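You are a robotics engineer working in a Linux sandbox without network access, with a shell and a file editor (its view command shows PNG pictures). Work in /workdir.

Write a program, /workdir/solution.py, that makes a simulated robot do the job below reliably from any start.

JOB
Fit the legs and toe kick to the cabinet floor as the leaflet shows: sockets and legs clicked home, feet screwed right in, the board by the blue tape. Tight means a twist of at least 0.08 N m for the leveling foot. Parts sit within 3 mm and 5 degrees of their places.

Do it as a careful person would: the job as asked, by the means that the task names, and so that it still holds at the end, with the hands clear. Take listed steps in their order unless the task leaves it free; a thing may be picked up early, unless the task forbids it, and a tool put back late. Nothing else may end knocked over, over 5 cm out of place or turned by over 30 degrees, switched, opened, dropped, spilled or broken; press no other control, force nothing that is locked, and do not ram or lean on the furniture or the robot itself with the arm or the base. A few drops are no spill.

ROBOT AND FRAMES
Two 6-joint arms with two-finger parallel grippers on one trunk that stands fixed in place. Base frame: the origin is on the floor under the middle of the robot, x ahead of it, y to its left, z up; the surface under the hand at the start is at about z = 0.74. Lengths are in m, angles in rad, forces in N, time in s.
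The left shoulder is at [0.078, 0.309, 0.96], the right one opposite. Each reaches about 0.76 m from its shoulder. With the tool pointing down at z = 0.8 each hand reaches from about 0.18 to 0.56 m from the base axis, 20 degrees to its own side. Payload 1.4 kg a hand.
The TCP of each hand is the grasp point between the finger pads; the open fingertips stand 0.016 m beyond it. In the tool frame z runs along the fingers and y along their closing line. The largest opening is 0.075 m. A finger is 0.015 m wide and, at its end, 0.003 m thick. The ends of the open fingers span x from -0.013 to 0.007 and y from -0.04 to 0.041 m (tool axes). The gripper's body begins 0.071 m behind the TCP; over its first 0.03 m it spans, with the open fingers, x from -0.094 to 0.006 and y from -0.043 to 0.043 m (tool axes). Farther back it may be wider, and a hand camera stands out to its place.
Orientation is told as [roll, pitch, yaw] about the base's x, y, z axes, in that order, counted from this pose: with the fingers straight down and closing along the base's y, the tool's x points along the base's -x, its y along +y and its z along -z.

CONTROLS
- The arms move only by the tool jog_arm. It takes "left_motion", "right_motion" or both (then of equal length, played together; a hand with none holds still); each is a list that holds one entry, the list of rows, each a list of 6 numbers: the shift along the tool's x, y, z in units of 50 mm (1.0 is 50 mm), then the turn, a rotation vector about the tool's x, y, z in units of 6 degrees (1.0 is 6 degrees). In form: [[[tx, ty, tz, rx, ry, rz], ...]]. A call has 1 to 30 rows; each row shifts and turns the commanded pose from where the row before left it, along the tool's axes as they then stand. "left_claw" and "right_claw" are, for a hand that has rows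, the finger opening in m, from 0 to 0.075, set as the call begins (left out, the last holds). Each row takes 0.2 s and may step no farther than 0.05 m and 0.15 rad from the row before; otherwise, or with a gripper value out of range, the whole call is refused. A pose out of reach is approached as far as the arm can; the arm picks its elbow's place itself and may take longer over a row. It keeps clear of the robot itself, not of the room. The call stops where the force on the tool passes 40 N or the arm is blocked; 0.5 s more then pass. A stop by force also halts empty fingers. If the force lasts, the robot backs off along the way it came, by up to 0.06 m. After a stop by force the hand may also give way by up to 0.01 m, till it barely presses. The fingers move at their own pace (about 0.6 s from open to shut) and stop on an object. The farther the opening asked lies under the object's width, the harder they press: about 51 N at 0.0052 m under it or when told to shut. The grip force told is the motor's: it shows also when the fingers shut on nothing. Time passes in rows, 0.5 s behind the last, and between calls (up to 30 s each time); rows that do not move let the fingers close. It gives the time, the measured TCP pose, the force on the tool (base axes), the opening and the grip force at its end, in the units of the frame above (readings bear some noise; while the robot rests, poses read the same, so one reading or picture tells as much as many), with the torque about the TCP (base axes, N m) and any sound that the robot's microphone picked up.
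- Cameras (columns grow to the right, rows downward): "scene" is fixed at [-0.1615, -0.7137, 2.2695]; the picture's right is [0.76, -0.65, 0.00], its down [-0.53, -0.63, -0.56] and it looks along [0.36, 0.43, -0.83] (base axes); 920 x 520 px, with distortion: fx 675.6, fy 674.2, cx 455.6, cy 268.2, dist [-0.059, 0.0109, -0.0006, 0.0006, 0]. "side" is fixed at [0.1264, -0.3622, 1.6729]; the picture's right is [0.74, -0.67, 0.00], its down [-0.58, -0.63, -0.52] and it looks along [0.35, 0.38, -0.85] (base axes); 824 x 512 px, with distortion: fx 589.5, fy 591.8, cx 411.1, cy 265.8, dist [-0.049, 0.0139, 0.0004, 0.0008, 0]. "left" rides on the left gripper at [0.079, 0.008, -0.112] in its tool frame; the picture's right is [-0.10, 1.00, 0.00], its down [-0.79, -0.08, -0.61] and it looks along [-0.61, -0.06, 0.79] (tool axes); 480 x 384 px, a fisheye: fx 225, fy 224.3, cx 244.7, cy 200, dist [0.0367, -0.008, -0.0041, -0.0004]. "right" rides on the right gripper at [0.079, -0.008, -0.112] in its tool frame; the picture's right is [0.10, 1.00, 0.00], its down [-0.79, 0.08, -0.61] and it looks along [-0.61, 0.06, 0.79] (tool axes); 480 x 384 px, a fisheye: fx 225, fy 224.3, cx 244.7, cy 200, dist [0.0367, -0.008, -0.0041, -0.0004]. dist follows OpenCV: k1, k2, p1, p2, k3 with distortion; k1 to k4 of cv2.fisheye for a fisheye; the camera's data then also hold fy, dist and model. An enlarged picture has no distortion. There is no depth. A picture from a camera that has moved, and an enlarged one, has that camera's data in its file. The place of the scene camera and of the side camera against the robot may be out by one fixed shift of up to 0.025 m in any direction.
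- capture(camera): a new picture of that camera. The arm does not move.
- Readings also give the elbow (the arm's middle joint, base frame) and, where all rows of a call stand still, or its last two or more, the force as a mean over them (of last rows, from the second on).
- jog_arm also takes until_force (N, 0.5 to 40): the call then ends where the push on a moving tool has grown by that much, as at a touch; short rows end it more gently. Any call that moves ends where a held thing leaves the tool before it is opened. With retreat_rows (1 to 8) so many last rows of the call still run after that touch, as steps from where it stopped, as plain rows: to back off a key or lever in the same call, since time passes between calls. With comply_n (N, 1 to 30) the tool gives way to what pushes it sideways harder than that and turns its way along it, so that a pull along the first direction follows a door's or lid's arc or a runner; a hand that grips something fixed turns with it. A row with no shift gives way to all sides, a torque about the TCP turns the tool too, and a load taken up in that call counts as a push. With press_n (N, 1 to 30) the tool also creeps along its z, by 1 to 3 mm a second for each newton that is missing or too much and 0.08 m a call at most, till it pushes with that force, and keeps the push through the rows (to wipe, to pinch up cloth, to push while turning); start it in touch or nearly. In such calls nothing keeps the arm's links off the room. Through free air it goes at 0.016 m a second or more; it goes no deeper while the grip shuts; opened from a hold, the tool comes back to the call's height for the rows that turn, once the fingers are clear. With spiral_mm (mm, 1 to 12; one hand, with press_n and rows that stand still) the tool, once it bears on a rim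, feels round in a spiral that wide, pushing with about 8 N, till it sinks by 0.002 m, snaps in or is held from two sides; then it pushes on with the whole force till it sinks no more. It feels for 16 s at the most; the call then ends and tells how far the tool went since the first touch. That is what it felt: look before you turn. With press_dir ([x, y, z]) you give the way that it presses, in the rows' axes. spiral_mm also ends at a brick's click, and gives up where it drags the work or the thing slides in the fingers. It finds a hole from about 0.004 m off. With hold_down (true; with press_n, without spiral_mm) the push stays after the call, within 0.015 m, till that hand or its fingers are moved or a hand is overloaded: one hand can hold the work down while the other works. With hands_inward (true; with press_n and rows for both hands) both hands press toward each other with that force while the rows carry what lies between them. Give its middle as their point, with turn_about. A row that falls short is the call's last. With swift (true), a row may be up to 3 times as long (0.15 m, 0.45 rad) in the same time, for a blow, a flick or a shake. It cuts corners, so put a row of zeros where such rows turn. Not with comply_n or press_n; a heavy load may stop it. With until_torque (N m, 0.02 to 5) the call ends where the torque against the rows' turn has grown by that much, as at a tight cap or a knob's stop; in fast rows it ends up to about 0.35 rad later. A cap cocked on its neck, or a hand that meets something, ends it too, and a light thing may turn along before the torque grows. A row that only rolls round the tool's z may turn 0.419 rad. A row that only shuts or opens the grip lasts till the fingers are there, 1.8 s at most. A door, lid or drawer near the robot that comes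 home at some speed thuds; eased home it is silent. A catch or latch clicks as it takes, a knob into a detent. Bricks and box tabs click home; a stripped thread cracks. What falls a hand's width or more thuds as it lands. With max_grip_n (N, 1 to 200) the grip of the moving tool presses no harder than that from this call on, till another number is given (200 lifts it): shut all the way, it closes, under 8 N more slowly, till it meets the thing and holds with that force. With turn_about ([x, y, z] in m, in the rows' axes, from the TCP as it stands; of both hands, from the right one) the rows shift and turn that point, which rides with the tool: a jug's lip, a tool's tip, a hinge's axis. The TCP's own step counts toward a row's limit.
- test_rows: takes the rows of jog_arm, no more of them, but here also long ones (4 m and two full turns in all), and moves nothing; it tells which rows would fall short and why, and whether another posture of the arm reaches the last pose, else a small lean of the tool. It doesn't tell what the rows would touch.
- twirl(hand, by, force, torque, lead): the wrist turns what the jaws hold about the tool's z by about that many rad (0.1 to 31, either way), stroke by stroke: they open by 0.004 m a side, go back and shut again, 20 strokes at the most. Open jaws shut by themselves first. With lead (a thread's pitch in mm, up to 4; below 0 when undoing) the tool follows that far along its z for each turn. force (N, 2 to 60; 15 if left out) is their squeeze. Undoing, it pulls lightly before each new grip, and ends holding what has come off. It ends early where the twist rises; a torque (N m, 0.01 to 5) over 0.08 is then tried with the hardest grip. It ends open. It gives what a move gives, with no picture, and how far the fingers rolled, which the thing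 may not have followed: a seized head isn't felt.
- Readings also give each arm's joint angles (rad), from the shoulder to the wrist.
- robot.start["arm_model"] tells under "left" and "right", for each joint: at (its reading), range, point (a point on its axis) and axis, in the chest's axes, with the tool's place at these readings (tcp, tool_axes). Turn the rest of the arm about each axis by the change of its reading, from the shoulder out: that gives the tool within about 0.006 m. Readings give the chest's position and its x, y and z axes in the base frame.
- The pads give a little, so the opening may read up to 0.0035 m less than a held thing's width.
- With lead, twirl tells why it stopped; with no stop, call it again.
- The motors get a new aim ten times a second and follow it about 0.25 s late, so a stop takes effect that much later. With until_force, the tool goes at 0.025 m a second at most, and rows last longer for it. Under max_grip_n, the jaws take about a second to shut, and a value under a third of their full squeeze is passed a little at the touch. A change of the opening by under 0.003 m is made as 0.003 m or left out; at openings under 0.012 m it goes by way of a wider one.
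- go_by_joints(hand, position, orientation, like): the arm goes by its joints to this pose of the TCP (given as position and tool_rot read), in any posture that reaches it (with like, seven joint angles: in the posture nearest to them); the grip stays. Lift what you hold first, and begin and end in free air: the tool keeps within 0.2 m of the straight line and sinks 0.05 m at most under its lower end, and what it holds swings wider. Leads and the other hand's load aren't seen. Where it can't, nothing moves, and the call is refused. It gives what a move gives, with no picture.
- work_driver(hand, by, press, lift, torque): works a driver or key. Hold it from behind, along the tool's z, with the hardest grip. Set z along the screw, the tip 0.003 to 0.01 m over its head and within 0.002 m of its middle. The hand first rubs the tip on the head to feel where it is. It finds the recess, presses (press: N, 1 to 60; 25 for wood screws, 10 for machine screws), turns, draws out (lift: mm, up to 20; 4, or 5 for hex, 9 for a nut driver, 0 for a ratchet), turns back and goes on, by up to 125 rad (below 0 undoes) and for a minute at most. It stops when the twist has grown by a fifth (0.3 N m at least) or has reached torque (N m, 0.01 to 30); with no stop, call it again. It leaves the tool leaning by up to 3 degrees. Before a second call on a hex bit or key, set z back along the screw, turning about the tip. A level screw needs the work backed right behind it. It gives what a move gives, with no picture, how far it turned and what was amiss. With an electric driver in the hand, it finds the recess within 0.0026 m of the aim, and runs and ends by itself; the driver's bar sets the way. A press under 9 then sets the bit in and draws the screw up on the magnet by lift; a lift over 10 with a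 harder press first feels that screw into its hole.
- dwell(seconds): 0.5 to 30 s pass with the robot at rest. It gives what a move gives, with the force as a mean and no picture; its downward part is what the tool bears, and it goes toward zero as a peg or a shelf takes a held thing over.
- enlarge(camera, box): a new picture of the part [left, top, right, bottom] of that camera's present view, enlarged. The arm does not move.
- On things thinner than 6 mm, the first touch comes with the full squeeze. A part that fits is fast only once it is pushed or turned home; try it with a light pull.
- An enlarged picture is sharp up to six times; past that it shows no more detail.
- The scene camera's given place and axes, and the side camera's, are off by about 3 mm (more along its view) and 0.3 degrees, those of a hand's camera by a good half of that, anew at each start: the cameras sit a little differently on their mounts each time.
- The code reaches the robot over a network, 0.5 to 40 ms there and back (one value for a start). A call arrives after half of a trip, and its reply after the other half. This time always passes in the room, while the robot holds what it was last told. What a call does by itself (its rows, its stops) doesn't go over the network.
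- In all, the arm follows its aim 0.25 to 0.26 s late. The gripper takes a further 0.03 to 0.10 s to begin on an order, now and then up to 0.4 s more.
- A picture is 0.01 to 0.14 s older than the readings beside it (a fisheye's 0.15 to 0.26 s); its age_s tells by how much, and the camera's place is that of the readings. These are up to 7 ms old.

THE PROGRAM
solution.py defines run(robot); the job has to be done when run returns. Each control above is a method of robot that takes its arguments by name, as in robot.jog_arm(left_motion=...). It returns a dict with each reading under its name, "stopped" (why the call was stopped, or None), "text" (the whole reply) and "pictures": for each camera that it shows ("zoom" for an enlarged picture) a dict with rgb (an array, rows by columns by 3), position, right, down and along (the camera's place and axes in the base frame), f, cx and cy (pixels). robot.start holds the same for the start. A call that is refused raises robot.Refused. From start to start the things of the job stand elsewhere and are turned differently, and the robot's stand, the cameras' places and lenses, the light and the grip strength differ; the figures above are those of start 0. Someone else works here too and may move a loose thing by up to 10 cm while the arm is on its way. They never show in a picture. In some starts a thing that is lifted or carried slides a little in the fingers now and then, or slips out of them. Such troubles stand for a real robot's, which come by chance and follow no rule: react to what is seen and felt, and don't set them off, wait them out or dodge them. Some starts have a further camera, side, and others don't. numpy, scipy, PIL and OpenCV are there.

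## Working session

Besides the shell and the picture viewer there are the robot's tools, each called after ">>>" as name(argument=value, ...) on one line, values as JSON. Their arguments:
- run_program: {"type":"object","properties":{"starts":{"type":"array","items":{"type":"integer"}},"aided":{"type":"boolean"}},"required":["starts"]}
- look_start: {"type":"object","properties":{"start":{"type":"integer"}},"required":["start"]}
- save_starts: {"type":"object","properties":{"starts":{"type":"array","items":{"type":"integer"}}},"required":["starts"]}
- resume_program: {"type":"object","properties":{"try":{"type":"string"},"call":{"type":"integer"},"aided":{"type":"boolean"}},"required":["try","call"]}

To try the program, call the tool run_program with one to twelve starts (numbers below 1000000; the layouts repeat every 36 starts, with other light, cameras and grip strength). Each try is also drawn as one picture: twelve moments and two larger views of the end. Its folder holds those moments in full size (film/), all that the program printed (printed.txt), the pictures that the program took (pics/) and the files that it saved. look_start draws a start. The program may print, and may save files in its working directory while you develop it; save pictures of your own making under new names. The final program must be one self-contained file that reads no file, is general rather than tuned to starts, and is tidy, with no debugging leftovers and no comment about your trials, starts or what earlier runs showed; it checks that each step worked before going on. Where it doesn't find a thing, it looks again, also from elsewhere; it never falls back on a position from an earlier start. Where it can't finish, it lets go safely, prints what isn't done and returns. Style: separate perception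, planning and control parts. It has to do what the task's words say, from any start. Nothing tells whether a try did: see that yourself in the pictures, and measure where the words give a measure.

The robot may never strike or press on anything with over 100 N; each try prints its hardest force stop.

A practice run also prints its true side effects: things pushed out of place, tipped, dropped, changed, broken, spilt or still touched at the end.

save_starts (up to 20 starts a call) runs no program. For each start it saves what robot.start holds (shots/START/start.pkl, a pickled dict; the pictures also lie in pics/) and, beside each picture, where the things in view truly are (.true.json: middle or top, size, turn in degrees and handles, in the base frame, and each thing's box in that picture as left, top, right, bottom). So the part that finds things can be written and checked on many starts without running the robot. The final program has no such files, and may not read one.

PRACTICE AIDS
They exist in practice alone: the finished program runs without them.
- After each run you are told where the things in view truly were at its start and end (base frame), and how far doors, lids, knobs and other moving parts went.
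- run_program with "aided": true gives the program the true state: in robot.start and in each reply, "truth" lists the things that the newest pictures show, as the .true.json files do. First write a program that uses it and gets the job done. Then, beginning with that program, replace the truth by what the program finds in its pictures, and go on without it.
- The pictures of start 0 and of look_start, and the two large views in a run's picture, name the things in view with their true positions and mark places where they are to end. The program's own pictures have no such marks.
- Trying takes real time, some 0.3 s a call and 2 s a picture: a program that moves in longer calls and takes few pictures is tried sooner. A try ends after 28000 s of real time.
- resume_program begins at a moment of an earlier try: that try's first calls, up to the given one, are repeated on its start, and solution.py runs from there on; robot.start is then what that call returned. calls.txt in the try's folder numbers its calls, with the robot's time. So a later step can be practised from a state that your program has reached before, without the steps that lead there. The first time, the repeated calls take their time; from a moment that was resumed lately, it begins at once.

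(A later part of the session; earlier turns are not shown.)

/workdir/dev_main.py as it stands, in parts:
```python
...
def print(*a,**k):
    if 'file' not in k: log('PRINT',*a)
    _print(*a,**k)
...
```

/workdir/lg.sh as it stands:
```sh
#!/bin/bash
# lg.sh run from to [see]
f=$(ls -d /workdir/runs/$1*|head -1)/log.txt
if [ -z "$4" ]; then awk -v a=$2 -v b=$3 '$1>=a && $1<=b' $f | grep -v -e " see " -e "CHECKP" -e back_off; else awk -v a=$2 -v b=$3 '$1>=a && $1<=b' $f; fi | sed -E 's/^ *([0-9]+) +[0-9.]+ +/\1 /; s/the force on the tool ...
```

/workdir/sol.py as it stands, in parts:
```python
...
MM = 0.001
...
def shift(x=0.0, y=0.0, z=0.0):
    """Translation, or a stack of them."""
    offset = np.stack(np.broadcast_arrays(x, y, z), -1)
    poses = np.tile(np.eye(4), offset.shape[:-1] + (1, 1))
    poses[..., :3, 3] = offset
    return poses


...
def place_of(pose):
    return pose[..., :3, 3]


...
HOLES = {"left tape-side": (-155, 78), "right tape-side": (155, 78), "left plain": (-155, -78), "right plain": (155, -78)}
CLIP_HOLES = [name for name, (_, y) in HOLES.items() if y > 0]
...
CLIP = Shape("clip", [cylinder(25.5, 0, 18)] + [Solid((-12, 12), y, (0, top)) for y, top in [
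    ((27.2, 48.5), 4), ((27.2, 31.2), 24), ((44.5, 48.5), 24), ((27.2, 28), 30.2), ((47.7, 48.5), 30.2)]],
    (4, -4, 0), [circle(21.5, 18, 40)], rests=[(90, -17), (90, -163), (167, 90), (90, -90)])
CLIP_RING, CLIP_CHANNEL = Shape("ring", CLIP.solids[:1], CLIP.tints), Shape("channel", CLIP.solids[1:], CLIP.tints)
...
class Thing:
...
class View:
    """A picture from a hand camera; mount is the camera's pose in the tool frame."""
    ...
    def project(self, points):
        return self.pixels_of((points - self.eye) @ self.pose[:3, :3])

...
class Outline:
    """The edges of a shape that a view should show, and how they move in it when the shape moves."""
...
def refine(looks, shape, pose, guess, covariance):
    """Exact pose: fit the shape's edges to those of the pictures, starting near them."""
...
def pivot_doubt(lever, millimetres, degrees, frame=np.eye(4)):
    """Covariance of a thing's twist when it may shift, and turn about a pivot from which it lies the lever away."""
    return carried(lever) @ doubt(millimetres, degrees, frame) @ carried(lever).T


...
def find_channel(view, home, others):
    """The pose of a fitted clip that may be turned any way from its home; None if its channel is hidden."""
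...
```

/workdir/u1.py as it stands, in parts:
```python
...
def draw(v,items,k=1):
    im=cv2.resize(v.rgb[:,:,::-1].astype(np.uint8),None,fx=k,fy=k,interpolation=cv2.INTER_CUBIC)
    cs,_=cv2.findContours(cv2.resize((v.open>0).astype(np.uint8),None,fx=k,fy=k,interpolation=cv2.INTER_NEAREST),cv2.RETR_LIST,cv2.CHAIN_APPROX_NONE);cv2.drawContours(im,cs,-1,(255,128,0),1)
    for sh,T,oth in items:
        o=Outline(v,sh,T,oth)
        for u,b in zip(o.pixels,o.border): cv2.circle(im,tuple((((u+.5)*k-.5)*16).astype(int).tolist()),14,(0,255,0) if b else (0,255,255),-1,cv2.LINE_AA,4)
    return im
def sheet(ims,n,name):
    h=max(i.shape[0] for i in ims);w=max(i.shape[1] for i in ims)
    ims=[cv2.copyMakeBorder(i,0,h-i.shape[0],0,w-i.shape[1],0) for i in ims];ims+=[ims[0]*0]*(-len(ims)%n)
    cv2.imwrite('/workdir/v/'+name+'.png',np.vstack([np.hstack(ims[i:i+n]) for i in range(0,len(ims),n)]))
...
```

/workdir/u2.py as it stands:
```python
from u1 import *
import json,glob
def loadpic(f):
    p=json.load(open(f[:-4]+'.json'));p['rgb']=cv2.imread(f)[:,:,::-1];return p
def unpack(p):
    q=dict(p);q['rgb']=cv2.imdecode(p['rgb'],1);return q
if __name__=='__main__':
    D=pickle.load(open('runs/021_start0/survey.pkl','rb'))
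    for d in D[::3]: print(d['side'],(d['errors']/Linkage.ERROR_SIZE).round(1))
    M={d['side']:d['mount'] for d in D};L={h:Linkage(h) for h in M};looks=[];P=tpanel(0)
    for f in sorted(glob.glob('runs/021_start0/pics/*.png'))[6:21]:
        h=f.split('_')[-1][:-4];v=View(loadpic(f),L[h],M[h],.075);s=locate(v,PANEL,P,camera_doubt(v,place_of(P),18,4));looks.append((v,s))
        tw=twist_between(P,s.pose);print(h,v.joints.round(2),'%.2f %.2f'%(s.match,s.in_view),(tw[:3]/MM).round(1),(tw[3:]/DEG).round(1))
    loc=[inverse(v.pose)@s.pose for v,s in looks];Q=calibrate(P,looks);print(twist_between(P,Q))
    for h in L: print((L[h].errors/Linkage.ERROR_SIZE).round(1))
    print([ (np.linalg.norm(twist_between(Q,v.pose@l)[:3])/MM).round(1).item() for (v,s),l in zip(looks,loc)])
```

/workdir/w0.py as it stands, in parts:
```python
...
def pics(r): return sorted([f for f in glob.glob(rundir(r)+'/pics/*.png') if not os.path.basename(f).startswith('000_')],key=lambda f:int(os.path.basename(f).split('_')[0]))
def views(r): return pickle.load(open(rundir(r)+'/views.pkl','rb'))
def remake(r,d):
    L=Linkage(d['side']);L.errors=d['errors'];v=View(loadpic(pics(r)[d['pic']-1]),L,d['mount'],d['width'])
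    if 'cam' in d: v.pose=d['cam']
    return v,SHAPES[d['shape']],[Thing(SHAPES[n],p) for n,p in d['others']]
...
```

```bash
cd /workdir && sed -n 1,215p src/c_plan.py
```

```text
# ======================================================================================
# Planning
# ======================================================================================

SLACK = 0.08  # joint travel kept in reserve
HOVER = 30 * MM  # height from which a part is approached
CAMERA = np.array([79, 0, -112]) * MM  # about where the hand's camera sits in the tool frame


def grasp_pose(height, pitch, depth, spin=0.0):
    """The tool's pose in a part's frame when the pads touch it at that height, depth past the TCP."""
    return turn("z", spin) @ shift(0, 0, height) @ turn("y", -pitch) @ FINGERS_DOWN @ shift(1 * MM, 0, -depth)


class Grasps:
    """The ways to hold a shape. poses[hold, spin] is the tool's pose in the shape's frame.

    A hold fixes the band that is gripped and the pitch of the fingers against the shape's axis. A band is given by
    its height, its width, the depth of the pads' touch (all in millimetres) and an extra cost. A round shape may be
    taken and set down at any spin about its axis; for another, the spin is part of the hold.
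    """

    def __init__(self, shape, bands, pitches):
        holds = list(itertools.product(bands, pitches))
        poses = np.array([grasp_pose(height * MM, pitch * DEG, depth * MM, SPINS) for (height, _, depth, _), pitch in holds])
        widths, costs = np.array([(width * MM, extra) for (_, width, _, extra), _ in holds]).T
        if not shape.round:
            poses, costs, widths = poses.reshape(-1, 1, 4, 4), costs.repeat(len(SPINS)), widths.repeat(len(SPINS))
        free = []
        for pose, width in zip(poses[:, 0], widths):
            balls = hand_balls(width + 6 * MM)
            free.append((shape.distance(apply(pose, balls[:, :3])) - balls[:, 3]).min() > 1.5 * MM)
        self.poses, self.costs, self.widths = poses[free], costs[free], widths[free]
        self.blind = unit(place_of(self.poses[:, 0] @ shift(*CAMERA)) - shape.middle)[:, 2] > np.cos(15 * DEG)  # it hides its own place


SPINS = np.arange(0, 360, 15) * DEG
PITCHES = [-50, -40, -30, -20, -10, 0, 10, 20, 28, 36, 44, 50, 55, 59, 64]
SIDEWAYS = [-135, -120, -105, -90, -75, -60, 70, 80, 90, 105, 120, 130, 140, 150]
GRASPS = {
    SOCKET: Grasps(SOCKET, [(33, 42, 6, 0), (36, 42, 9, 0.3), (16, 54, 10, 5)], PITCHES + SIDEWAYS + [180]),
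    FOOT: Grasps(FOOT, [(31.5, 50.5, 5, 0), (33, 50.5, 11, 1.5), (12, 22, 10, 5)], PITCHES + SIDEWAYS + [180]),
    LEG: Grasps(LEG, [(64, 32, 4, -0.6), (52, 32, 4, -0.8), (66, 32, 7, 0.2), (54, 32, 7, 0.1), (36, 32, 7, 0.3), (15, 32, 7, 0.6),
                      (60, 32, 12, 3), (28, 32, 12, 3)], PITCHES + SIDEWAYS),
    CLIP: Grasps(CLIP, [(11.5, 51, 7, -1.2), (14, 51, 7, 0), (9, 51, 7, 1), (15, 51, 11, 2.5)], PITCHES + SIDEWAYS + [-145, 160]),
}
STAGES = [(x, y) for x in (-100, -50, 0, 50, 100) for y in (-85, -20, 45)] + [(-165, 0), (165, 0)]
WIDE_STAGES = [(-60, -45), (60, -45), (-60, 35), (60, 35)]
BORES = {CLIP: (21.5 * MM, 18 * MM), SOCKET: (16.4 * MM, 43 * MM), FOOT: (15.7 * MM, 38 * MM), LEG: (11.5 * MM, 80 * MM)}
BOARD_OPENING, LEAVING_OPENING = 60 * MM, 38 * MM
HANDLING = 4.0  # cost of setting a part down and taking it again


def squared(thing):
    """The pose of a thing; a round one that is not upright is spun so that its y axis is level."""
    axis = thing.pose[:3, 2]
    if not thing.shape.round or abs(axis[2]) > 0.97:
        return thing.pose
    return shift(*place_of(thing.pose)) @ turn("z", np.arctan2(axis[1], axis[0])) @ turn("y", np.arccos(axis[2]))


def spun_like(pose, model):
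    """The pose, spun about its z axis to come as near as it can to the model's orientation."""
    result = moved(model, np.r_[0, 0, 0, turn_between(model[:3, 2], pose[:3, 2])])
    result[:3, 3] = place_of(pose)
    return result


@dataclass
class Load:
    """A thing in the hand, with its pose in the tool frame."""
    thing: Thing
    seat: np.ndarray
    width: float


@dataclass
class Move:
    """One hand takes a thing by a grasp and brings it to the goal: its home, or else a stage on the way."""
    cost: float
    arm: object
    thing: Thing
    grasp: np.ndarray
    width: float
    goal: np.ndarray
    final: bool


def opening_for(width, tight=False):
    return min(WIDEST, width + (10 if tight else 20) * MM)


PARKED = np.array([-1.0, -0.15, 1.8, 1.25, np.pi / 2, 0.0])


def link_balls(linkage, joints):
    """Centres and radii of balls along the forearm and the wrist."""
    places = linkage.joint_places(joints)
    shares = np.array([(1, 0, 0), (0.75, 0.25, 0), (0.5, 0.5, 0), (0.25, 0.75, 0), (0, 1, 0), (0, 0, 1)])
    return shares @ places, np.full(len(shares), 42 * MM)


class Planner:
    def __init__(self, world, arms):
        self.world, self.arms = world, arms
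        self.random = np.random.default_rng(1)

    def clearance(self, arm, joints, opening, without=(), load=None, limit=40 * MM, alone=False):
        """For each row of joints, the least gap between the arm, with its load, and everything else.

        If it is to work alone, the other arm is thought to be parked.
        """
        tools = arm.linkage.true_pose(joints)
        balls = hand_balls(opening)
        balls[len(FINGER_BALLS) * 2:, 3] += 4 * MM
        if load:
            edges = load.thing.shape.edges[:, :3]
            balls = np.vstack([balls, np.pad(apply(load.seat, edges[::1 + len(edges) // 150]), ((0, 0), (0, 1)))])
        links, link_radii = link_balls(arm.linkage, joints)
        points = np.concatenate([apply(tools, balls[:, :3]), links], 1)
        radii = np.broadcast_to(np.r_[balls[:, 3], link_radii], points.shape[:2])
        heights = points[..., 2] - radii
        gaps = np.clip(heights - self.world.ground, np.minimum(heights - TABLE_Z, 3 * MM), limit)
        low, high = points.min((0, 1)), points.max((0, 1))
        for thing in self.world.things(without):
            corners = apply(thing.pose, thing.shape.corners)
            start, end = corners.min(0) - limit - 45 * MM, corners.max(0) + limit + 45 * MM
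            if (start < high).all() and (end > low).all():
                near = ((points > start) & (points < end)).all(-1)
                gap = thing.shape.distance(apply(inverse(thing.pose), points[near])) - radii[near]
                gaps[near] = np.minimum(gaps[near], gap)
        gaps = gaps.min(1)
        hand = slice(2 * len(FINGER_BALLS) - 1, -len(link_radii))
        for other in self.arms:
            joints_now = joints if other is arm else (PARKED if alone and not other.load else other.joints)[None]
            elbow, base = other.linkage.joint_places(joints_now)[:, :1], other.linkage.base
            bodies = base - [0, 0, 0.05] + np.linspace(0, 1, 5)[:, None] * (elbow - base + [0, 0, 0.05])
            if other is not arm:
                other_hand = apply(other.linkage.true_pose(joints_now), np.vstack([BODY_BALLS[[1, 10, 12, 14, 19], :3], np.zeros(3)]))
                bodies = np.concatenate([bodies, link_balls(other.linkage, joints_now)[0], other_hand], 1)
            mine = hand if other is arm else slice(hand.start, None)
            distances = np.linalg.norm(points[:, mine, None] - bodies[:, None], axis=-1) - radii[:, mine, None]
            distances[..., :2] -= 22 * MM  # the shoulder is stouter than the links
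            gaps = np.minimum(gaps, distances.min((1, 2)) - 50 * MM)
        return gaps

    def pose_costs(self, arm, tools, opening, rise, without=(), reserve=1.0):
        """Cost of having the tool at each pose and going straight up from it; infinite where that can't be.

        A plan keeps the whole reserve of joint travel and room; a move that is under way may use some of it up.
        """
        joints = arm.linkage.read_joints(np.stack([tools, shift(0, 0, rise / 2) @ tools, shift(0, 0, rise) @ tools]))
        room = arm.linkage.slack(joints).min(0)
        costs, able = np.full(room.shape, np.inf), (room > reserve * SLACK) & (tools[..., 2, 2] < -0.3)
        if able.any():
            joints = joints[:, able]
            gaps = self.clearance(arm, joints.reshape(-1, 6), opening, without, limit=12 * MM, alone=True).reshape(3, -1).min(0)
            bend = joints[..., 2].min(0) - Linkage.BEND
            lean = np.arccos(-tools[able][:, 2, 2].clip(-1, 1))
            awkward = (6 * np.maximum(0.35 - room[able], 0) ** 2 + 8 * np.maximum(0.8 - bend, 0) ** 2 + 80 * np.maximum(0.45 - bend, 0) ** 2
                       + 0.1 * joints[0, :, 5] ** 2 + 0.5 * (joints[0, :, 4] - np.pi / 2) ** 2 + (lean / (40 * DEG)) ** 2)
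            costs[able] = np.where(gaps > (3 * reserve - 1.5) * MM, awkward + ((12 * MM - gaps) / (6 * MM)) ** 2, np.inf)
        return costs

    def roomy_costs(self, arm, tools, width, rise, without=(), reserve=1.0):
        """Costs of tool poses round a thing of that width, and the opening that goes with each."""
        openings = np.array([opening_for(width), opening_for(width, tight=True)])
        costs = np.array([self.pose_costs(arm, tools, opening, rise, without, reserve) for opening in openings])
        costs[1] += 1.5
        return costs.min(0), openings[costs.argmin(0)]

    @staticmethod
    def press_costs(arm, tools, home):
        """Cost of pressing a part home with the tool at each pose: the soft wrist needs travel in hand for that."""
        joints = arm.linkage.read_joints(tools)
        gives = Linkage.MOTOR_GIVE * arm.linkage.torques(joints, -28 * UP, place_of(inverse(tools) @ home))
        return 60 * np.maximum((np.abs(gives) - arm.linkage.room(joints, gives))[..., 3:].max(-1) + 0.01, 0)

    def grasp_costs(self, arm, thing, pose, rise, tight=False):
        """Cost of each hold and spin on the thing, were it at the pose."""
        grasps = GRASPS[thing.shape]
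        costs = np.full(grasps.poses.shape[:2], np.inf)
        for width in np.unique(grasps.widths):
            rows = grasps.widths == width
            tools = pose @ grasps.poses[rows]
            costs[rows] = (self.roomy_costs(arm, tools, width, rise, [thing])[0] if tight else
                           self.pose_costs(arm, tools, opening_for(width), rise, [thing]))
        middle = apply(pose, thing.shape.middle)
        sights = place_of(pose @ grasps.poses @ shift(*CAMERA)).reshape(-1, 3) - middle
        return costs + 15 * (ROBOT_BEAM.entry(middle, sights, -15 * MM) < 1).reshape(costs.shape)

    def stages(self, thing, lying=False):
        """Free poses on the panel in which a part can be set down."""
        shape, poses = thing.shape, []
        if shape is BOARD:
            return [level(self.world.panel.pose, PANEL_Z)]
        rests = [rest for rest in shape.rests if 1 < lean_of(rest) < 3] if lying else shape.rests[:1]
        yaws = np.arange(0, 360, 30 if lying else 360 if shape.round else 45) * DEG
        for spot, rest, yaw in itertools.product(WIDE_STAGES if lying else STAGES, rests, yaws):
            pose = shape.resting(apply(self.world.panel.pose, np.r_[spot, 0] * MM), PANEL_Z, rest, yaw)
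            points = apply(pose, shape.corners)
            if all(other.shape.distance(apply(inverse(other.pose), points)).min() > 20 * MM
                   for other in self.world.things([thing, self.world.panel])):
                poses.append(pose)
        return poses

    def next_move(self, things, home, shuffle=0.0):
        """The first move on the cheapest way of one of the things to the home pose, by up to three stages; None if there is none.

        Costs are shaken by the shuffle, so that another way is tried after a setback.
        """
        sample_part, shape = things[0], things[0].shape
        grasps = GRASPS[shape]
```

```bash
cd /workdir && cat dev_main.py | head -120; cat w0.py
```

```text
import io,functools,os
LOG=open('log.txt','w');G={}
def log(*a):
    s=G.get('spy');print('%4d %6.1f'%((s.n,s.clock) if s else (0,0)),*a,file=LOG,flush=True)
def mm(v): return '['+' '.join('%.1f'%x for x in np.ravel(v)/MM)+']'
def dg(v): return '['+' '.join('%.1f'%x for x in np.ravel(v)/DEG)+']'
def tw(a,b): t=twist_between(a,b);return mm(t[:3])+dg(t[3:])
def brief(x):
    if isinstance(x,Arm): return x.side
    if isinstance(x,Shape): return x.name
    if isinstance(x,Thing): return '%s@%s/%.0f'%(x.shape.name,mm(x.middle),lean_of(x.pose)/DEG)
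    if isinstance(x,Move): return '%s %s c%.1f lean%.0f al%.0f %s'%(x.arm.side,brief(x.thing),x.cost,np.arccos(-(x.thing.pose@x.grasp)[2,2].clip(-1,1))/DEG,np.arccos(-x.grasp[2,2].clip(-1,1))/DEG,'final' if x.final else 'stage'+mm(place_of(x.goal)))
    if isinstance(x,(str,int,bool)): return str(x)
    if isinstance(x,float): return '%.4f'%x
    return ''
def trace(cls,name,after=None,before=True):
    f=getattr(cls,name)
    @functools.wraps(f)
    def g(self,*a,**k):
        if before: log(name,*[b for b in map(brief,a) if b])
        r=f(self,*a,**k)
        if after:
            t=after(self,r,*a)
            if t: log('   ',name,'>',t)
        return r
    setattr(cls,name,g)
SHAPES={s.name:s for s in (CLIP_RING,CLIP_CHANNEL,PANEL,SOCKET,LEG,FOOT,CLIP,BOARD,LEAFLET,RACK,ROBOT_BEAM,HAND,LINK)}
class Pk(pickle.Pickler):
    def persistent_id(s,o):
        if isinstance(o,Shape): return o.name
        if isinstance(o,Spy): return 'spy'
        if isinstance(o,View) : return 'view'
class Up(pickle.Unpickler):
    def persistent_load(s,i): return G['spy'] if i=='spy' else None if i=='view' else SHAPES[i]
    def find_class(s,m,n): return globals()[n] if n in globals() and m.split('.')[0] not in('numpy','builtins') else super().find_class(m,n)
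def state(job):
    return dict(world=job.world.__dict__,arms=[{**a.__dict__,'linkage':a.linkage.errors} for a in job.arms])
def flat(o):
    if isinstance(o,(Thing,Load)):
        if id(o) not in flat.seen: flat.seen[id(o)]=('OBJ',type(o).__name__,id(o),{k:flat(v) for k,v in o.__dict__.items()})
        return flat.seen[id(o)]
    if isinstance(o,Shape): return ('SHAPE',o.name)
    if isinstance(o,(Spy,View)): return None
    if isinstance(o,dict): return ('DICT',[(flat(k),flat(v)) for k,v in o.items()])
    if isinstance(o,list): return [flat(v) for v in o]
    if isinstance(o,tuple): return ('TUP',[flat(v) for v in o])
    return o
def unflat(o,seen):
    if isinstance(o,list): return [unflat(v,seen) for v in o]
    if not isinstance(o,tuple): return o
    if o[0]=='SHAPE': return SHAPES[o[1]]
    if o[0]=='DICT': return {unflat(k,seen):unflat(v,seen) for k,v in o[1]}
    if o[0]=='TUP': return tuple(unflat(v,seen) for v in o[1])
    if o[2] not in seen: seen[o[2]]=globals()[o[1]](**{k:unflat(v,seen) for k,v in o[3].items()})
    return seen[o[2]]
STATES={};CALLS=[]
def checkpoint(job,tag=''):
    flat.seen={};STATES[G['spy'].n]=pickle.dumps(flat(state(job)));pickle.dump(STATES,open('states.pkl','wb'));log('CHECKPOINT',tag)
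def restore(job,folder,n):
    st=unflat(pickle.loads(pickle.load(open(folder+'/states.pkl','rb'))[n]),{})
    job.world.__dict__.update(st['world'])
    if job.world.panel_origin is None and job.world.panel:
        first=unflat(pickle.loads(sorted(pickle.load(open(folder+'/states.pkl','rb')).items())[0][1]),{});job.world.panel_origin=place_of(first['world']['panel'].pose)
    for a,d in zip(job.arms,st['arms']):
        a.linkage.errors=d['linkage']
        for k in d:
            if k not in('robot','linkage','lens'): setattr(a,k,d[k])
_cap=Spy.__getattr__
def _spy(s,name):
    g=_cap(s,name)
    def h(**k):
        r=g(**k)
        if name in('capture','enlarge'): s.cam=k['camera']
        elif r.get('stopped') or r.get('heard'): log('      !',str(r.get('stopped'))[15:75],'|',r.get('heard'),[r.get(h+'_force') for h in('left','right') if h+'_motion' in k] if r.get('heard') else '')
        if name=='jog_arm' and 'job' in G:
            a=[a for a in G['job'].arms if a.side+'_motion' in k][0];CALLS.append((s.n,a.side,a.aim,k,{x:y for x,y in r.items() if x.startswith(a.side) or x in('stopped','heard')},sys._getframe(4).f_code.co_name))
        return r
    return h
Spy.__getattr__=_spy
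def pic(): return '#%d'%(G['spy'].npic+G.get('pic0',0))
VIEWS=[]
_locate=locate
_vi=View.__init__
def _vinit(s,*a): _vi(s,*a);s.pic=G['spy'].npic+G.get('pic0',0) if 'spy' in G else 0
View.__init__=_vinit
def locate(looks,shape,guess,cov):
  s=_locate(looks,shape,guess,cov)
  if G.get('verbose'):
        log('      see',*['#%d'%v.pic for v in looks],shape.name,'m%.2f d%.2f v%.2f'%(s.match,s.detail,s.in_view),tw(guess@shift(*shape.middle),s.pose@shift(*shape.middle)))
        for view,others in looks.items(): VIEWS.append(dict(n=G['spy'].n,pic=view.pic,cam=view.pose.copy(),side='left' if view.linkage.sense<0 else 'right',errors=view.linkage.errors.copy(),mount=view.mount,width=[a.width for a in G['job'].arms if a.linkage is view.linkage][0],shape=shape.name,guess=guess.copy(),cov=cov,pose=s.pose.copy(),others=[(o.shape.name,o.pose.copy()) for o in others]))
  return s
_print=print
def print(*a,**k):
    if 'file' not in k: log('PRINT',*a)
    _print(*a,**k)
def tru(job,hole,names=('leveling foot','cabinet leg','leg socket','toe kick clip')):
    T=G['spy'].truth
    if not T: return ''
    T=T['things'] if isinstance(T,dict) else T
    f=[t for t in T if t['name']=='cabinet floor']
    if f: G['tp']=f[0]
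    f=G.get('tp')
    if not f: return ''
    P=shift(*f['centre'][:2],PANEL_Z)@turn('z',f['yaw']*DEG);out=[]
    for t in T:
        p=apply(inverse(P),np.array(t['centre']))/MM
        if hole is None:
            if t['name']=='toe kick board': out.append('board%s t%s y%.0f'%(mm(p*MM),t['tilt'],wrap((t['yaw']-f['yaw'])*DEG)/DEG))
        elif t['name'] in names and np.hypot(*(p[:2]-HOLES[hole]))<25:
            out.append('%s(%.0f %.0f %.0f t%s y%.0f)'%(t['name'].split()[-1],*(p[:2]-HOLES[hole]),p[2],t['tilt'],wrap((t['yaw']-f['yaw'])*DEG)/DEG))
    return ' T:'+' '.join(out)
def true_seat(arm):
    T=G['spy'].truth
    if not T or not arm.load: return ''
    T=T['things'] if isinstance(T,dict) else T
    th=arm.load.thing;c=[t for t in T if t['name'].split()[-1]==th.shape.name]
    if not c: return ''
    t=min(c,key=lambda t:np.linalg.norm(t['centre']-th.middle))
    return ' T%s t%s/%.0f'%(mm(t['centre']-th.middle),t['tilt'],lean_of(th.pose)/DEG)
from u2 import *
import os
SHAPES={s.name:s for s in (CLIP_RING,CLIP_CHANNEL,PANEL,SOCKET,LEG,FOOT,CLIP,BOARD,LEAFLET,RACK,ROBOT_BEAM,HAND,LINK)}
def rundir(r): return sorted(glob.glob('/workdir/runs/%s*'%r),key=len)[0]
def pics(r): return sorted([f for f in glob.glob(rundir(r)+'/pics/*.png') if not os.path.basename(f).startswith('000_')],key=lambda f:int(os.path.basename(f).split('_')[0]))
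def views(r): return pickle.load(open(rundir(r)+'/views.pkl','rb'))
def remake(r,d):
    L=Linkage(d['side']);L.errors=d['errors'];v=View(loadpic(pics(r)[d['pic']-1]),L,d['mount'],d['width'])
    if 'cam' in d: v.pose=d['cam']
    return v,SHAPES[d['shape']],[Thing(SHAPES[n],p) for n,p in d['others']]
def show(r,ks,n=3,name='a',size=400):
    V=views(r);ims=[]
    for k in ks:
        ds=[d for d in V if d['pic']==k]
        if ds:
            X=[(remake(r,d),d) for d in ds];v=X[0][0][0];im=draw(v,[(x[1],d['pose'],x[2]) for x,d in X],size/v.size[1])
        else: im=cv2.imread(pics(r)[k-1]);im=cv2.resize(im,None,fx=size/im.shape[0],fy=size/im.shape[0],interpolation=cv2.INTER_AREA)
        cv2.putText(im,str(k),(5,20),0,.7,(0,0,255),2);ims.append(im)
    sheet(ims,n,name)
if __name__=='__main__':
    import sys;show(sys.argv[1],eval(sys.argv[2]),*map(eval,sys.argv[3:4]),size=int(sys.argv[4]) if len(sys.argv)>4 else 400)
```

```bash
cd /workdir && sed -n 215,512p src/c_plan.py | grep -n "def " ; awk '/def viewpoint/,/def route/' src/c_plan.py; sed -n 120,200p dev_main.py | cut -c1-220
```

```text
3:        def table(thing, pose, rise, tight=False):
32:    def spin_for(self, arm, goal, rise, pressed=False):
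43:    def resting_place(self, arm):
54:    def stroke(self, foot):
70:    def hooks(thing, outward):
82:    def rake(self, things):
102:    def panel_pull(self, board=None):
129:    def board_move(self, board):
153:    def board_lean(self, arm):
162:    def board_gap(self, board):
165:    def board_shift(self, board):
170:    def end_holds(self, board):
181:            def cheapest(tools, opening, costs):
198:    def ring_touch(self, arm, hole):
211:    def ring_touches(self):
220:    def above(arm, tool, rise):
226:    def way_up(self, arm, rise):
234:    def route(self, arm, goal, opening):
238:        def lifted(joints, rise, pull):
247:        def weigh(vias):
273:    def viewpoint(self, arm, point, distance, bearing=0.0, slant=25 * DEG, roll=0.0, hiders=(), alone=True):
    def viewpoint(self, arm, point, distance, bearing=0.0, slant=25 * DEG, roll=0.0, hiders=(), alone=True):
        """Joint angles from which the hand's camera shows the point clear of the fingers and of the hiders.

        The sight should run outward from the shoulder, turned by the bearing and slanted from the vertical.
        """
        outward = np.arctan2(*(point - arm.linkage.base)[1::-1])
        wishes = np.array([bearing, slant, roll, distance])
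        offsets = np.array(list(itertools.product(np.arange(-60, 61, 15) * DEG, np.arange(-24, 49, 8) * DEG,
                                                  np.arange(-40, 41, 20) * DEG, distance * np.array([-0.3, -0.15, 0, 0.15, 0.3, 0.5]))))
        bearings, slants, rolls, distances = (wishes + offsets).T
        cameras = (shift(*point) @ turn("z", outward + bearings) @ turn("y", -slants) @ FINGERS_DOWN @ turn("z", np.pi / 2 + rolls)
                   @ shift(0, 0, -distances) @ turn("x", -22 * DEG))
        joints = arm.linkage.read_joints(cameras @ inverse(arm.mount))
        costs = ((offsets / [45 * DEG, 20 * DEG, 40 * DEG, 0.25 * distance]) ** 2).sum(1)
        costs += 25 * np.maximum(Linkage.BEND + 0.75 - joints[:, 2], 0) ** 2
        for thing in [*hiders, self.world.fixtures[0]]:
            local = inverse(thing.pose)
            costs += 10 * (thing.shape.entry(apply(local, point), (place_of(cameras) - point) @ thing.pose[:3, :3], -10 * MM) < 1)
        able = np.flatnonzero(arm.linkage.slack(joints) > 1.5 * SLACK)
        able = able[np.argsort(costs[able])[:150]]
        if len(able):
            gaps = self.clearance(arm, joints[able], WIDEST, load=arm.load, alone=alone)
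            if gaps.max() > 25 * MM:
                best = able[np.argmax(gaps > 25 * MM)]
                return costs[best], joints[best]
        return np.inf, None
    return ' T%s t%s/%.0f'%(mm(t['centre']-th.middle),t['tilt'],lean_of(th.pose)/DEG)
def setup(robot):
    spy=G['spy']=Spy(robot);job=G['job']=Job(spy)
    for n in('take','press_again','set_down','rake','pull_panel','insert','screw','let_go','back_off','put_aside','take_board','insert_board','draw_board','square_clips','regrip_board','tighten_with_clip','straighten','l
        if hasattr(Fitter,n): trace(Fitter,n)
    trace(Fitter,'stroke',lambda s,r,c,hole,*a:'%.0f tw %.2f add %.2f'%(s.world.turned[hole]/DEG,c.twists[-1],c.added_twist),False)
    trace(Fitter,'foot_height',lambda s,r,arm,hole,*a:'h %.1f off%s'%(r/MM,mm(apply(inverse(s.world.home(FOOT,hole)),s.world.fitted[FOOT,hole].middle)[:2]))+tru(job,hole),False)
    trace(Fitter,'leave',None)
    trace(Scout,'height_of_fitted',lambda s,r,arm,shape,hole,*a:'' if shape is FOOT else 'h %s'%(r and round(r/MM,1))+tru(job,hole),False)
    trace(Arm,'unwind')
    trace(Crank,'miss',lambda s,r,*a:'@%.0f '%(s.angle/DEG)+mm(r[:3])+dg(r[3:]),False)
    trace(Crank,'swing',lambda s,r,*a:s.push and '@%.0f F%s T%s'%(s.angle/DEG,s.arm.force.round(0),s.arm.torque),False)
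    def after_go(s,r,depth,force=0,*a):
        t='%.1f/%.0fN%s d %.1f off%s F%s T%s'%(depth/MM,force,' wig' if a else '',s.depth/MM,tw(shift(*s.depth*s.down)@s.start@shift(*s.point),s.arm.pose@shift(*s.point)),s.arm.force.round(0),s.arm.torque)
        if G.get('flex') and force>=10:
            v=s.arm.view();W=job.world;g=W.panel.pose;x=_locate({v:job.scout.in_the_way(s.arm)},PANEL,g,camera_doubt(v,place_of(g),5,1.5))
            true=g@inverse(x.pose)@s.arm.linkage.true_pose(s.arm.joints);t+=' cam'+tw(s.arm.pose,true)
            G.setdefault('FLEX',[]).append((s.arm.side,s.arm.linkage.errors.copy(),s.arm.joints,true,s.arm.force,s.arm.torque,force,x.match,s.point));pickle.dump(G['FLEX'],open('flex.pkl','wb'))
        return t
    trace(Plunge,'go',after_go,False)
    trace(Fitter,'close_in',lambda s,r,arm,th,g,*a:tw(th.pose@g,arm.pose),False)
    trace(Scout,'gauge',lambda s,r,arm,hole,*a:tw(spun_like(r,arm.load.thing.pose) if arm.load.thing.shape.round else r,arm.load.thing.pose)+' rl%.1f'%(lean_of(r,s.world.panel.pose)/DEG)+tru(job,hole),False)
    f4=Scout.sight_load
    def sight_load(s,arm,margin,*a):
        old=arm.load.seat.copy();r=f4(s,arm,margin,*a);mid=shift(*arm.load.thing.shape.middle)
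        if not r or np.abs(old-arm.load.seat).max()>1e-6: log('   seat',margin,r,tw(old@mid,arm.load.seat@mid),true_seat(arm))
        return r
    Scout.sight_load=sight_load
    trace(Scout,'check_panel',lambda s,r:mm(place_of(s.world.panel.pose))+'%.1f'%(yaw_of(s.world.panel.pose)/DEG),False)
    trace(Arm,'grip',lambda s,r,*a:'w %.1f'%(s.width/MM),False)
    for n in('find_missing','learn_ends','find_board','find_panel','check_panel'): trace(Scout,n,lambda s,r,*a:'',n!='learn_ends')
    f=Job.bring
    def bring(self,shape,hole,*a):
        checkpoint(self,'%s %s'%(shape.name,hole));return f(self,shape,hole,*a)
    Job.bring=bring
    trace(Scout,'clip_turn',lambda s,r,w,hole:('None' if r is None else '%.1f'%(r/DEG))+' @%.0f'%(s.world.turned[hole]/DEG)+tru(job,hole,('toe kick clip','leveling foot')),False)
    trace(Scout,'post_watcher',lambda s,r,arm,p,*a:mm(apply(inverse(s.world.panel.pose),place_of(r.pose@r.mount))),False)
    trace(Scout,'gauge_left_board',lambda s,r,*a:('None' if r is None else mm(r[:3])+dg(r[3:]))+tru(job,None),False)
    trace(Clamp,'go',lambda s,r,*a:'%s %s'%(mm(s.state[:3]),[(mm(place_of(a.pose)-place_of(s.starts[a])),round(a.width/MM,1)) for a in s.inwards]),False)
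    trace(Scout,'gauge_held_board',lambda s,r,arm,*w:tw(np.eye(4),inverse(r)@arm.load.thing.pose)+' F'+str(arm.force.round(0))+tru(job,None),False)
    def after_fb(s,r,*a):
        return tw(np.eye(4),inverse(s.world.panel.pose)@r.pose)+tru(job,None)
    trace(Scout,'find_board',after_fb,False)
    f3=Job.fit_board
    def fit_board(self,*a): checkpoint(job,'board');return f3(self,*a)
    Job.fit_board=fit_board
    f2=Fitter.screw
    def screw(self,*a): checkpoint(job,'screw');return f2(self,*a)
    Fitter.screw=screw
    return job
def finish(job):
    checkpoint(job,'end');pickle.dump(VIEWS,open('views.pkl','wb'));pickle.dump(CALLS,open('calls.pkl','wb'))
    _print('t %.0f n %d fitted %d'%(G['spy'].clock,G['spy'].n,len(job.world.fitted)))
```

```bash
cd /workdir && for s in 125 115; do echo == $s; grep -n "clip_turn\|come round" runs/058_start$s/log.txt | head -6 | cut -c1-200; n=$(grep "clip_turn" runs/058_start$s/log.txt | head -1 | awk '{print $1}'); ./lg.sh 058_start$s $((n-6)) $((n+3)) 1; done
```

```text
== 125
536: 627  983.1     clip_turn > None @1035 T:clip(-1 11 20 t0 y3) foot(-0 1 81 t0 y-2)
539: 633  989.8     clip_turn > None @1035 T:clip(-1 11 20 t0 y3) foot(-0 1 81 t0 y-2)
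542: 639  996.6     clip_turn > None @1035 T:clip(-1 11 20 t0 y3) foot(-0 1 81 t0 y-2)
545: 645 1002.5     clip_turn > None @1035 T:clip(-1 11 20 t0 y3) foot(-0 1 81 t0 y-2)
548: 651 1008.8     clip_turn > None @1035 T:clip(-1 11 20 t0 y3) foot(-0 1 81 t0 y-2)
549: 651 1008.8 PRINT Setback: the clip does not come round to its place.
625 post_watcher > [442.2 -172.0 201.3]
626 see #269 panel m0.97 d0.96 v0.66 [1.7 -2.9 -3.0][-0.1 -0.0 -0.2]
627 clip_turn > None @1035 T:c(-1 11 20 t0 y3) f(-0 1 81 t0 y-2)
== 115
606: 725 1354.4     clip_turn > 2.8 @1035 T:clip(1 10 20 t0 y2) foot(1 -0 81 t0 y103)
610: 728 1357.5     clip_turn > 3.3 @1035 T:clip(1 10 20 t0 y2) foot(-0 -1 81 t0 y103)
614: 731 1360.0     clip_turn > 3.6 @1038 T:clip(1 10 20 t0 y2) foot(1 -0 81 t0 y99)
618: 734 1361.6     clip_turn > 3.5 @1041 T:clip(1 10 20 t0 y2) foot(1 -0 81 t0 y96)
622: 737 1363.3     clip_turn > 3.5 @1045 T:clip(1 10 20 t0 y2) foot(1 -0 81 t0 y92)
626: 740 1365.0     clip_turn > 3.4 @1048 T:clip(1 10 20 t0 y2) foot(1 -0 81 t0 y89)
723 post_watcher > [364.8 -167.3 171.5]
724 see #281 panel m1.00 d0.96 v0.74 [0.5 0.5 -3.4][-0.1 -0.1 0.1]
725 see #282 clip m0.90 d0.82 v0.67 [-1.9 0.2 0.1][-0.0 -0.1 -4.2]
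725 clip_turn > 2.8 @1035 T:c(1 10 20 t0 y2) f(1 -0 81 t0 y103)
726 grip > w 50.0
727 see #283 panel m0.95 d0.92 v0.74 [-0.4 -1.1 0.4][0.1 -0.2 -0.4]
728 see #284 clip m0.90 d0.80 v0.68 [-1.3 0.5 0.2][-0.0 -0.0 -1.5]
728 clip_turn > 3.3 @1035 T:c(1 10 20 t0 y2) f(-0 -1 81 t0 y103)
```

```bash
cd /workdir && for s in 115 48 71; do echo == $s; grep -B2 "clip_turn > None" runs/058_start$s/log.txt | head -4 | cut -c1-150; done; grep -B2 "clip_turn > None" runs/058_start48/log.txt | tail -3 | cut -c1-150
```

```text
== 115
1092 1900.2     post_watcher > [116.7 -210.4 139.4]
1093 1900.2       see #429 cabinet floor m1.00 d1.00 v0.49 [0.8 0.9 4.3][0.6 -0.3 -0.6]
1094 1900.2     clip_turn > None @1035 T:clip(-0 11 20 t1 y1) foot(1 -0 81 t1 y-157)
1098 1906.7     post_watcher > [119.1 -210.7 138.8]
== 48
 724 1123.7     swing > @8 F[ 1. -3. 15.] T[ 0.06 -0.06  0.29]
 725 1123.7       see #322 cabinet floor m0.97 d0.93 v0.37 [-0.1 0.1 0.2][0.1 0.0 0.0]
 726 1123.7     clip_turn > None @1043 T:clip(-10 -1 20 t0 y94) foot(1 0 80 t0 y-38)
 729 1129.9     stroke > 1043 tw 0.29 add 0.08
== 71
 564  907.0     swing > @3 F[ 2. -1. 17.] T[-0.01  0.02  0.05]
 565  907.0       see #255 cabinet floor m0.96 d0.96 v0.43 [0.2 0.1 -0.0][-0.0 -0.0 -0.0]
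 566  907.0     clip_turn > None @1038 T:clip(-1 12 20 t0 y0) foot(-1 0 81 t0 y-41)
--
1146 1658.8     post_watcher > [439.3 40.5 269.0]
1147 1658.8       see #526 cabinet floor m1.00 d0.98 v0.48 [0.1 0.2 -4.1][-0.3 -0.0 0.0]
1148 1658.8     clip_turn > None @1043 T:clip(-10 -1 20 t0 y93) foot(1 0 80 t0 y-39)
```

```bash
cd /workdir && export OMP_NUM_THREADS=1 && python w0.py 058_start125 "[269,270]" 2 380 && cp v/a.png v/a1.png && python w0.py 058_start115 "[429,430]" 2 380 && cp v/a.png v/a2.png && python w0.py 058_start48 "[526,527]" 2 380 && cp v/a.png v/a3.png && python w0.py 058_start71 "[255,256]" 2 380 && cp v/a.png v/a4.png && python -c "
import cv2,numpy as np
ims=[cv2.imread('v/a%d.png'%i) for i in (1,2,3,4)]
w=max(i.shape[1] for i in ims);ims=[np.pad(i,((0,0),(0,w-i.shape[1]),(0,0))) for i in ims]
cv2.imwrite('v/a.png',np.vstack([np.hstack(ims[:2]),np.hstack(ims[2:])]))"
```

```text
(no output)
```

View /workdir/v/a.png

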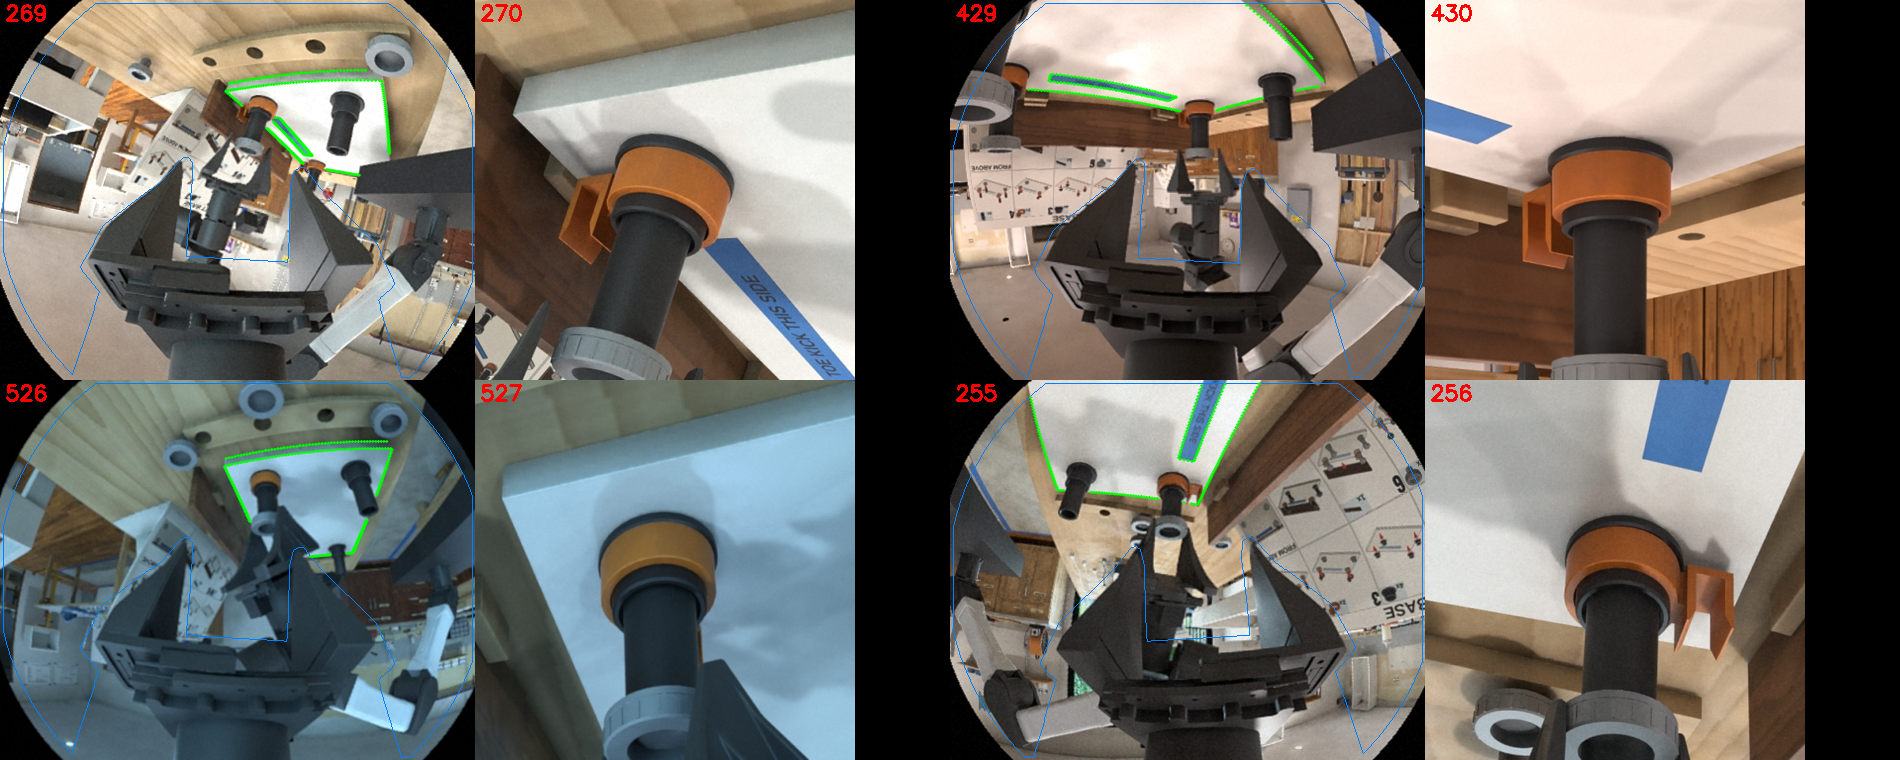

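```bash
cd /workdir && export OMP_NUM_THREADS=1 && cat u2.py | head -40; cat > h1.py <<'E'
from w0 import *
import sys
def case(r,k):
    V=views(r);d=[d for d in V if d['pic']==k][0]
    v,sh,others=remake(r,d);P=d['pose']
    L=v.linkage;z=View(loadpic(pics(r)[k]),L,d['mount'],d['width'])
    best=None
    for h in CLIP_HOLES:
        home=P@shift(HOLES[h][0]*MM,HOLES[h][1]*MM,5*MM);e=np.linalg.norm(z.project(place_of(home))-z.size/2)
        if best is None or e<best[0]: best=e,home
    home=best[1]
    others=[o for o in others if not(o.shape is CLIP and np.linalg.norm(place_of(o.pose)-place_of(home))<.03)]
    return z,home,others
if __name__=='__main__':
  ims=[]
  for r,k in(('058_start125',269),('058_start115',429),('058_start71',255)):
    z,home,others=case(r,k)
    oo=[*others,Thing(CLIP_RING,home)]
    s=refine({z:oo},CLIP_CHANNEL,home,home,pivot_doubt(home[:3,:3]@CLIP_CHANNEL.middle,1,(.3,.3,8)))
    print(r,find_channel(z,home,others) is not None,s.match,s.in_view)
    for t in oo:
        o=Outline(z,CLIP_CHANNEL,home,[t]);
        if len(o.points)<o.expected: print('   ',t.shape.name,len(o.points),o.expected)
    ims.append(draw(z,[(CLIP_CHANNEL,s.pose,oo)],420/z.size[1]))
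  sheet(ims,3,'a')
E
python h1.py
```

```text
from u1 import *
import json,glob
def loadpic(f):
    p=json.load(open(f[:-4]+'.json'));p['rgb']=cv2.imread(f)[:,:,::-1];return p
def unpack(p):
    q=dict(p);q['rgb']=cv2.imdecode(p['rgb'],1);return q
if __name__=='__main__':
    D=pickle.load(open('runs/021_start0/survey.pkl','rb'))
    for d in D[::3]: print(d['side'],(d['errors']/Linkage.ERROR_SIZE).round(1))
    M={d['side']:d['mount'] for d in D};L={h:Linkage(h) for h in M};looks=[];P=tpanel(0)
    for f in sorted(glob.glob('runs/021_start0/pics/*.png'))[6:21]:
        h=f.split('_')[-1][:-4];v=View(loadpic(f),L[h],M[h],.075);s=locate(v,PANEL,P,camera_doubt(v,place_of(P),18,4));looks.append((v,s))
        tw=twist_between(P,s.pose);print(h,v.joints.round(2),'%.2f %.2f'%(s.match,s.in_view),(tw[:3]/MM).round(1),(tw[3:]/DEG).round(1))
    loc=[inverse(v.pose)@s.pose for v,s in looks];Q=calibrate(P,looks);print(twist_between(P,Q))
    for h in L: print((L[h].errors/Linkage.ERROR_SIZE).round(1))
    print([ (np.linalg.norm(twist_between(Q,v.pose@l)[:3])/MM).round(1).item() for (v,s),l in zip(looks,loc)])
058_start125 False 0.0 0.0
    board 63 188
    socket 137 188
    leg 156 188
    ring 148 188
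058_start115 False 0.0 0.0
    board 76 192
    socket 155 192
    leg 151 192
    ring 140 192
058_start71 False 0.6944444444444444 0.8823529411764706
    ring 178 204
```

```bash
cd /workdir && grep -n "does not follow" runs/058_start48/log.txt | head; n=$(grep "does not follow" runs/058_start48/log.txt | head -1 | awk '{print $1}'); ./lg.sh 058_start48 $((n-95)) $((n+2)) | grep -v "miss >\|grip\|swing" | cut -c1-140 | tail -32
```

```text
609: 648 1015.8 PRINT Setback: the foot does not follow its thread.
561 stroke > 720 tw 0.04 add -0.00
563 foot_height > h 3.6 off[0.5 -0.8] T:c(0 11 20 t0 y4) l(1 0 45 t0 y-157) s(1 0 9 t0 y-47) f(1 0 83 t0 y-132)
568 stroke > 840 tw 0.03 add -0.01
570 foot_height > h 2.6 off[-0.1 -1.1] T:c(0 11 20 t0 y4) l(1 0 45 t0 y-157) s(1 0 9 t0 y-47) f(1 0 82 t0 y107)
575 stroke > 960 tw 0.07 add 0.01
577 foot_height > h 1.6 off[-0.2 -1.1] T:c(0 11 20 t0 y4) l(1 0 45 t0 y-157) s(1 0 9 t0 y-47) f(1 0 81 t0 y-13)
582 stroke > 1035 tw 0.08 add 0.03
584 foot_height > h 1.0 off[-0.7 -1.2] T:c(0 11 20 t0 y3) l(0 0 45 t0 y-157) s(1 0 9 t0 y-47) f(0 0 81 t0 y-89)
584 tighten_with_clip right tape-side
588 post_watcher > [435.7 39.1 268.3]
590 clip_turn > 4.1 @1035 T:c(0 11 20 t0 y3) f(0 0 81 t0 y-89)
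593 clip_turn > 4.0 @1035 T:c(0 11 20 t1 y3) f(0 0 81 t1 y-89)
596 clip_turn > 3.7 @1038 T:c(0 11 20 t0 y3) f(0 0 81 t0 y-92)
599 clip_turn > 3.8 @1041 T:c(0 11 20 t0 y3) f(0 0 80 t0 y-95)
602 clip_turn > 3.7 @1045 T:c(0 11 20 t0 y3) f(0 0 80 t0 y-98)
605 clip_turn > 3.6 @1048 T:c(0 11 20 t0 y3) f(0 0 80 t0 y-101)
608 clip_turn > 3.6 @1051 T:c(0 11 20 t0 y3) f(1 0 80 t0 y-104)
611 clip_turn > 3.6 @1054 T:c(0 11 20 t0 y3) f(1 0 80 t0 y-108)
614 clip_turn > 3.5 @1057 T:c(0 11 20 t0 y3) f(0 0 80 t0 y-111)
618 stroke > 1059 tw 0.14 add 0.09
620 clip_turn > 3.3 @1059 T:c(0 11 20 t0 y3) f(0 0 80 t0 y-113)
623 clip_turn > 3.2 @1059 T:c(0 11 20 t0 y3) f(0 0 80 t0 y-113)
626 clip_turn > 3.3 @1062 T:c(0 11 20 t0 y3) f(0 -1 80 t0 y-115)
629 clip_turn > 3.0 @1065 T:c(0 11 20 t0 y3) f(0 -1 80 t0 y-118)
632 clip_turn > 2.8 @1069 T:c(0 11 20 t0 y2) f(0 -1 80 t0 y-121)
635 clip_turn > 2.7 @1072 T:c(0 11 20 t0 y2) f(0 0 80 t0 y-125)
638 clip_turn > 2.5 @1073 T:c(0 11 20 t0 y2) f(0 0 80 t0 y-126)
641 clip_turn > 2.5 @1075 T:c(0 11 20 t0 y2) f(0 0 80 t0 y-127)
644 stroke > 1075 tw 0.18 add 0.12
646 clip_turn > 1.9 @1075 T:c(1 11 20 t0 y2) f(0 0 80 t0 y-128)
648 foot_height > h 3.6 off[-1.9 -2.5] T:c(1 11 20 t0 y2) l(1 0 45 t0 y-159) s(1 0 9 t0 y-49) f(0 0 80 t0 y-128)
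648 PRINT Setback: the foot does not follow its thread.
```

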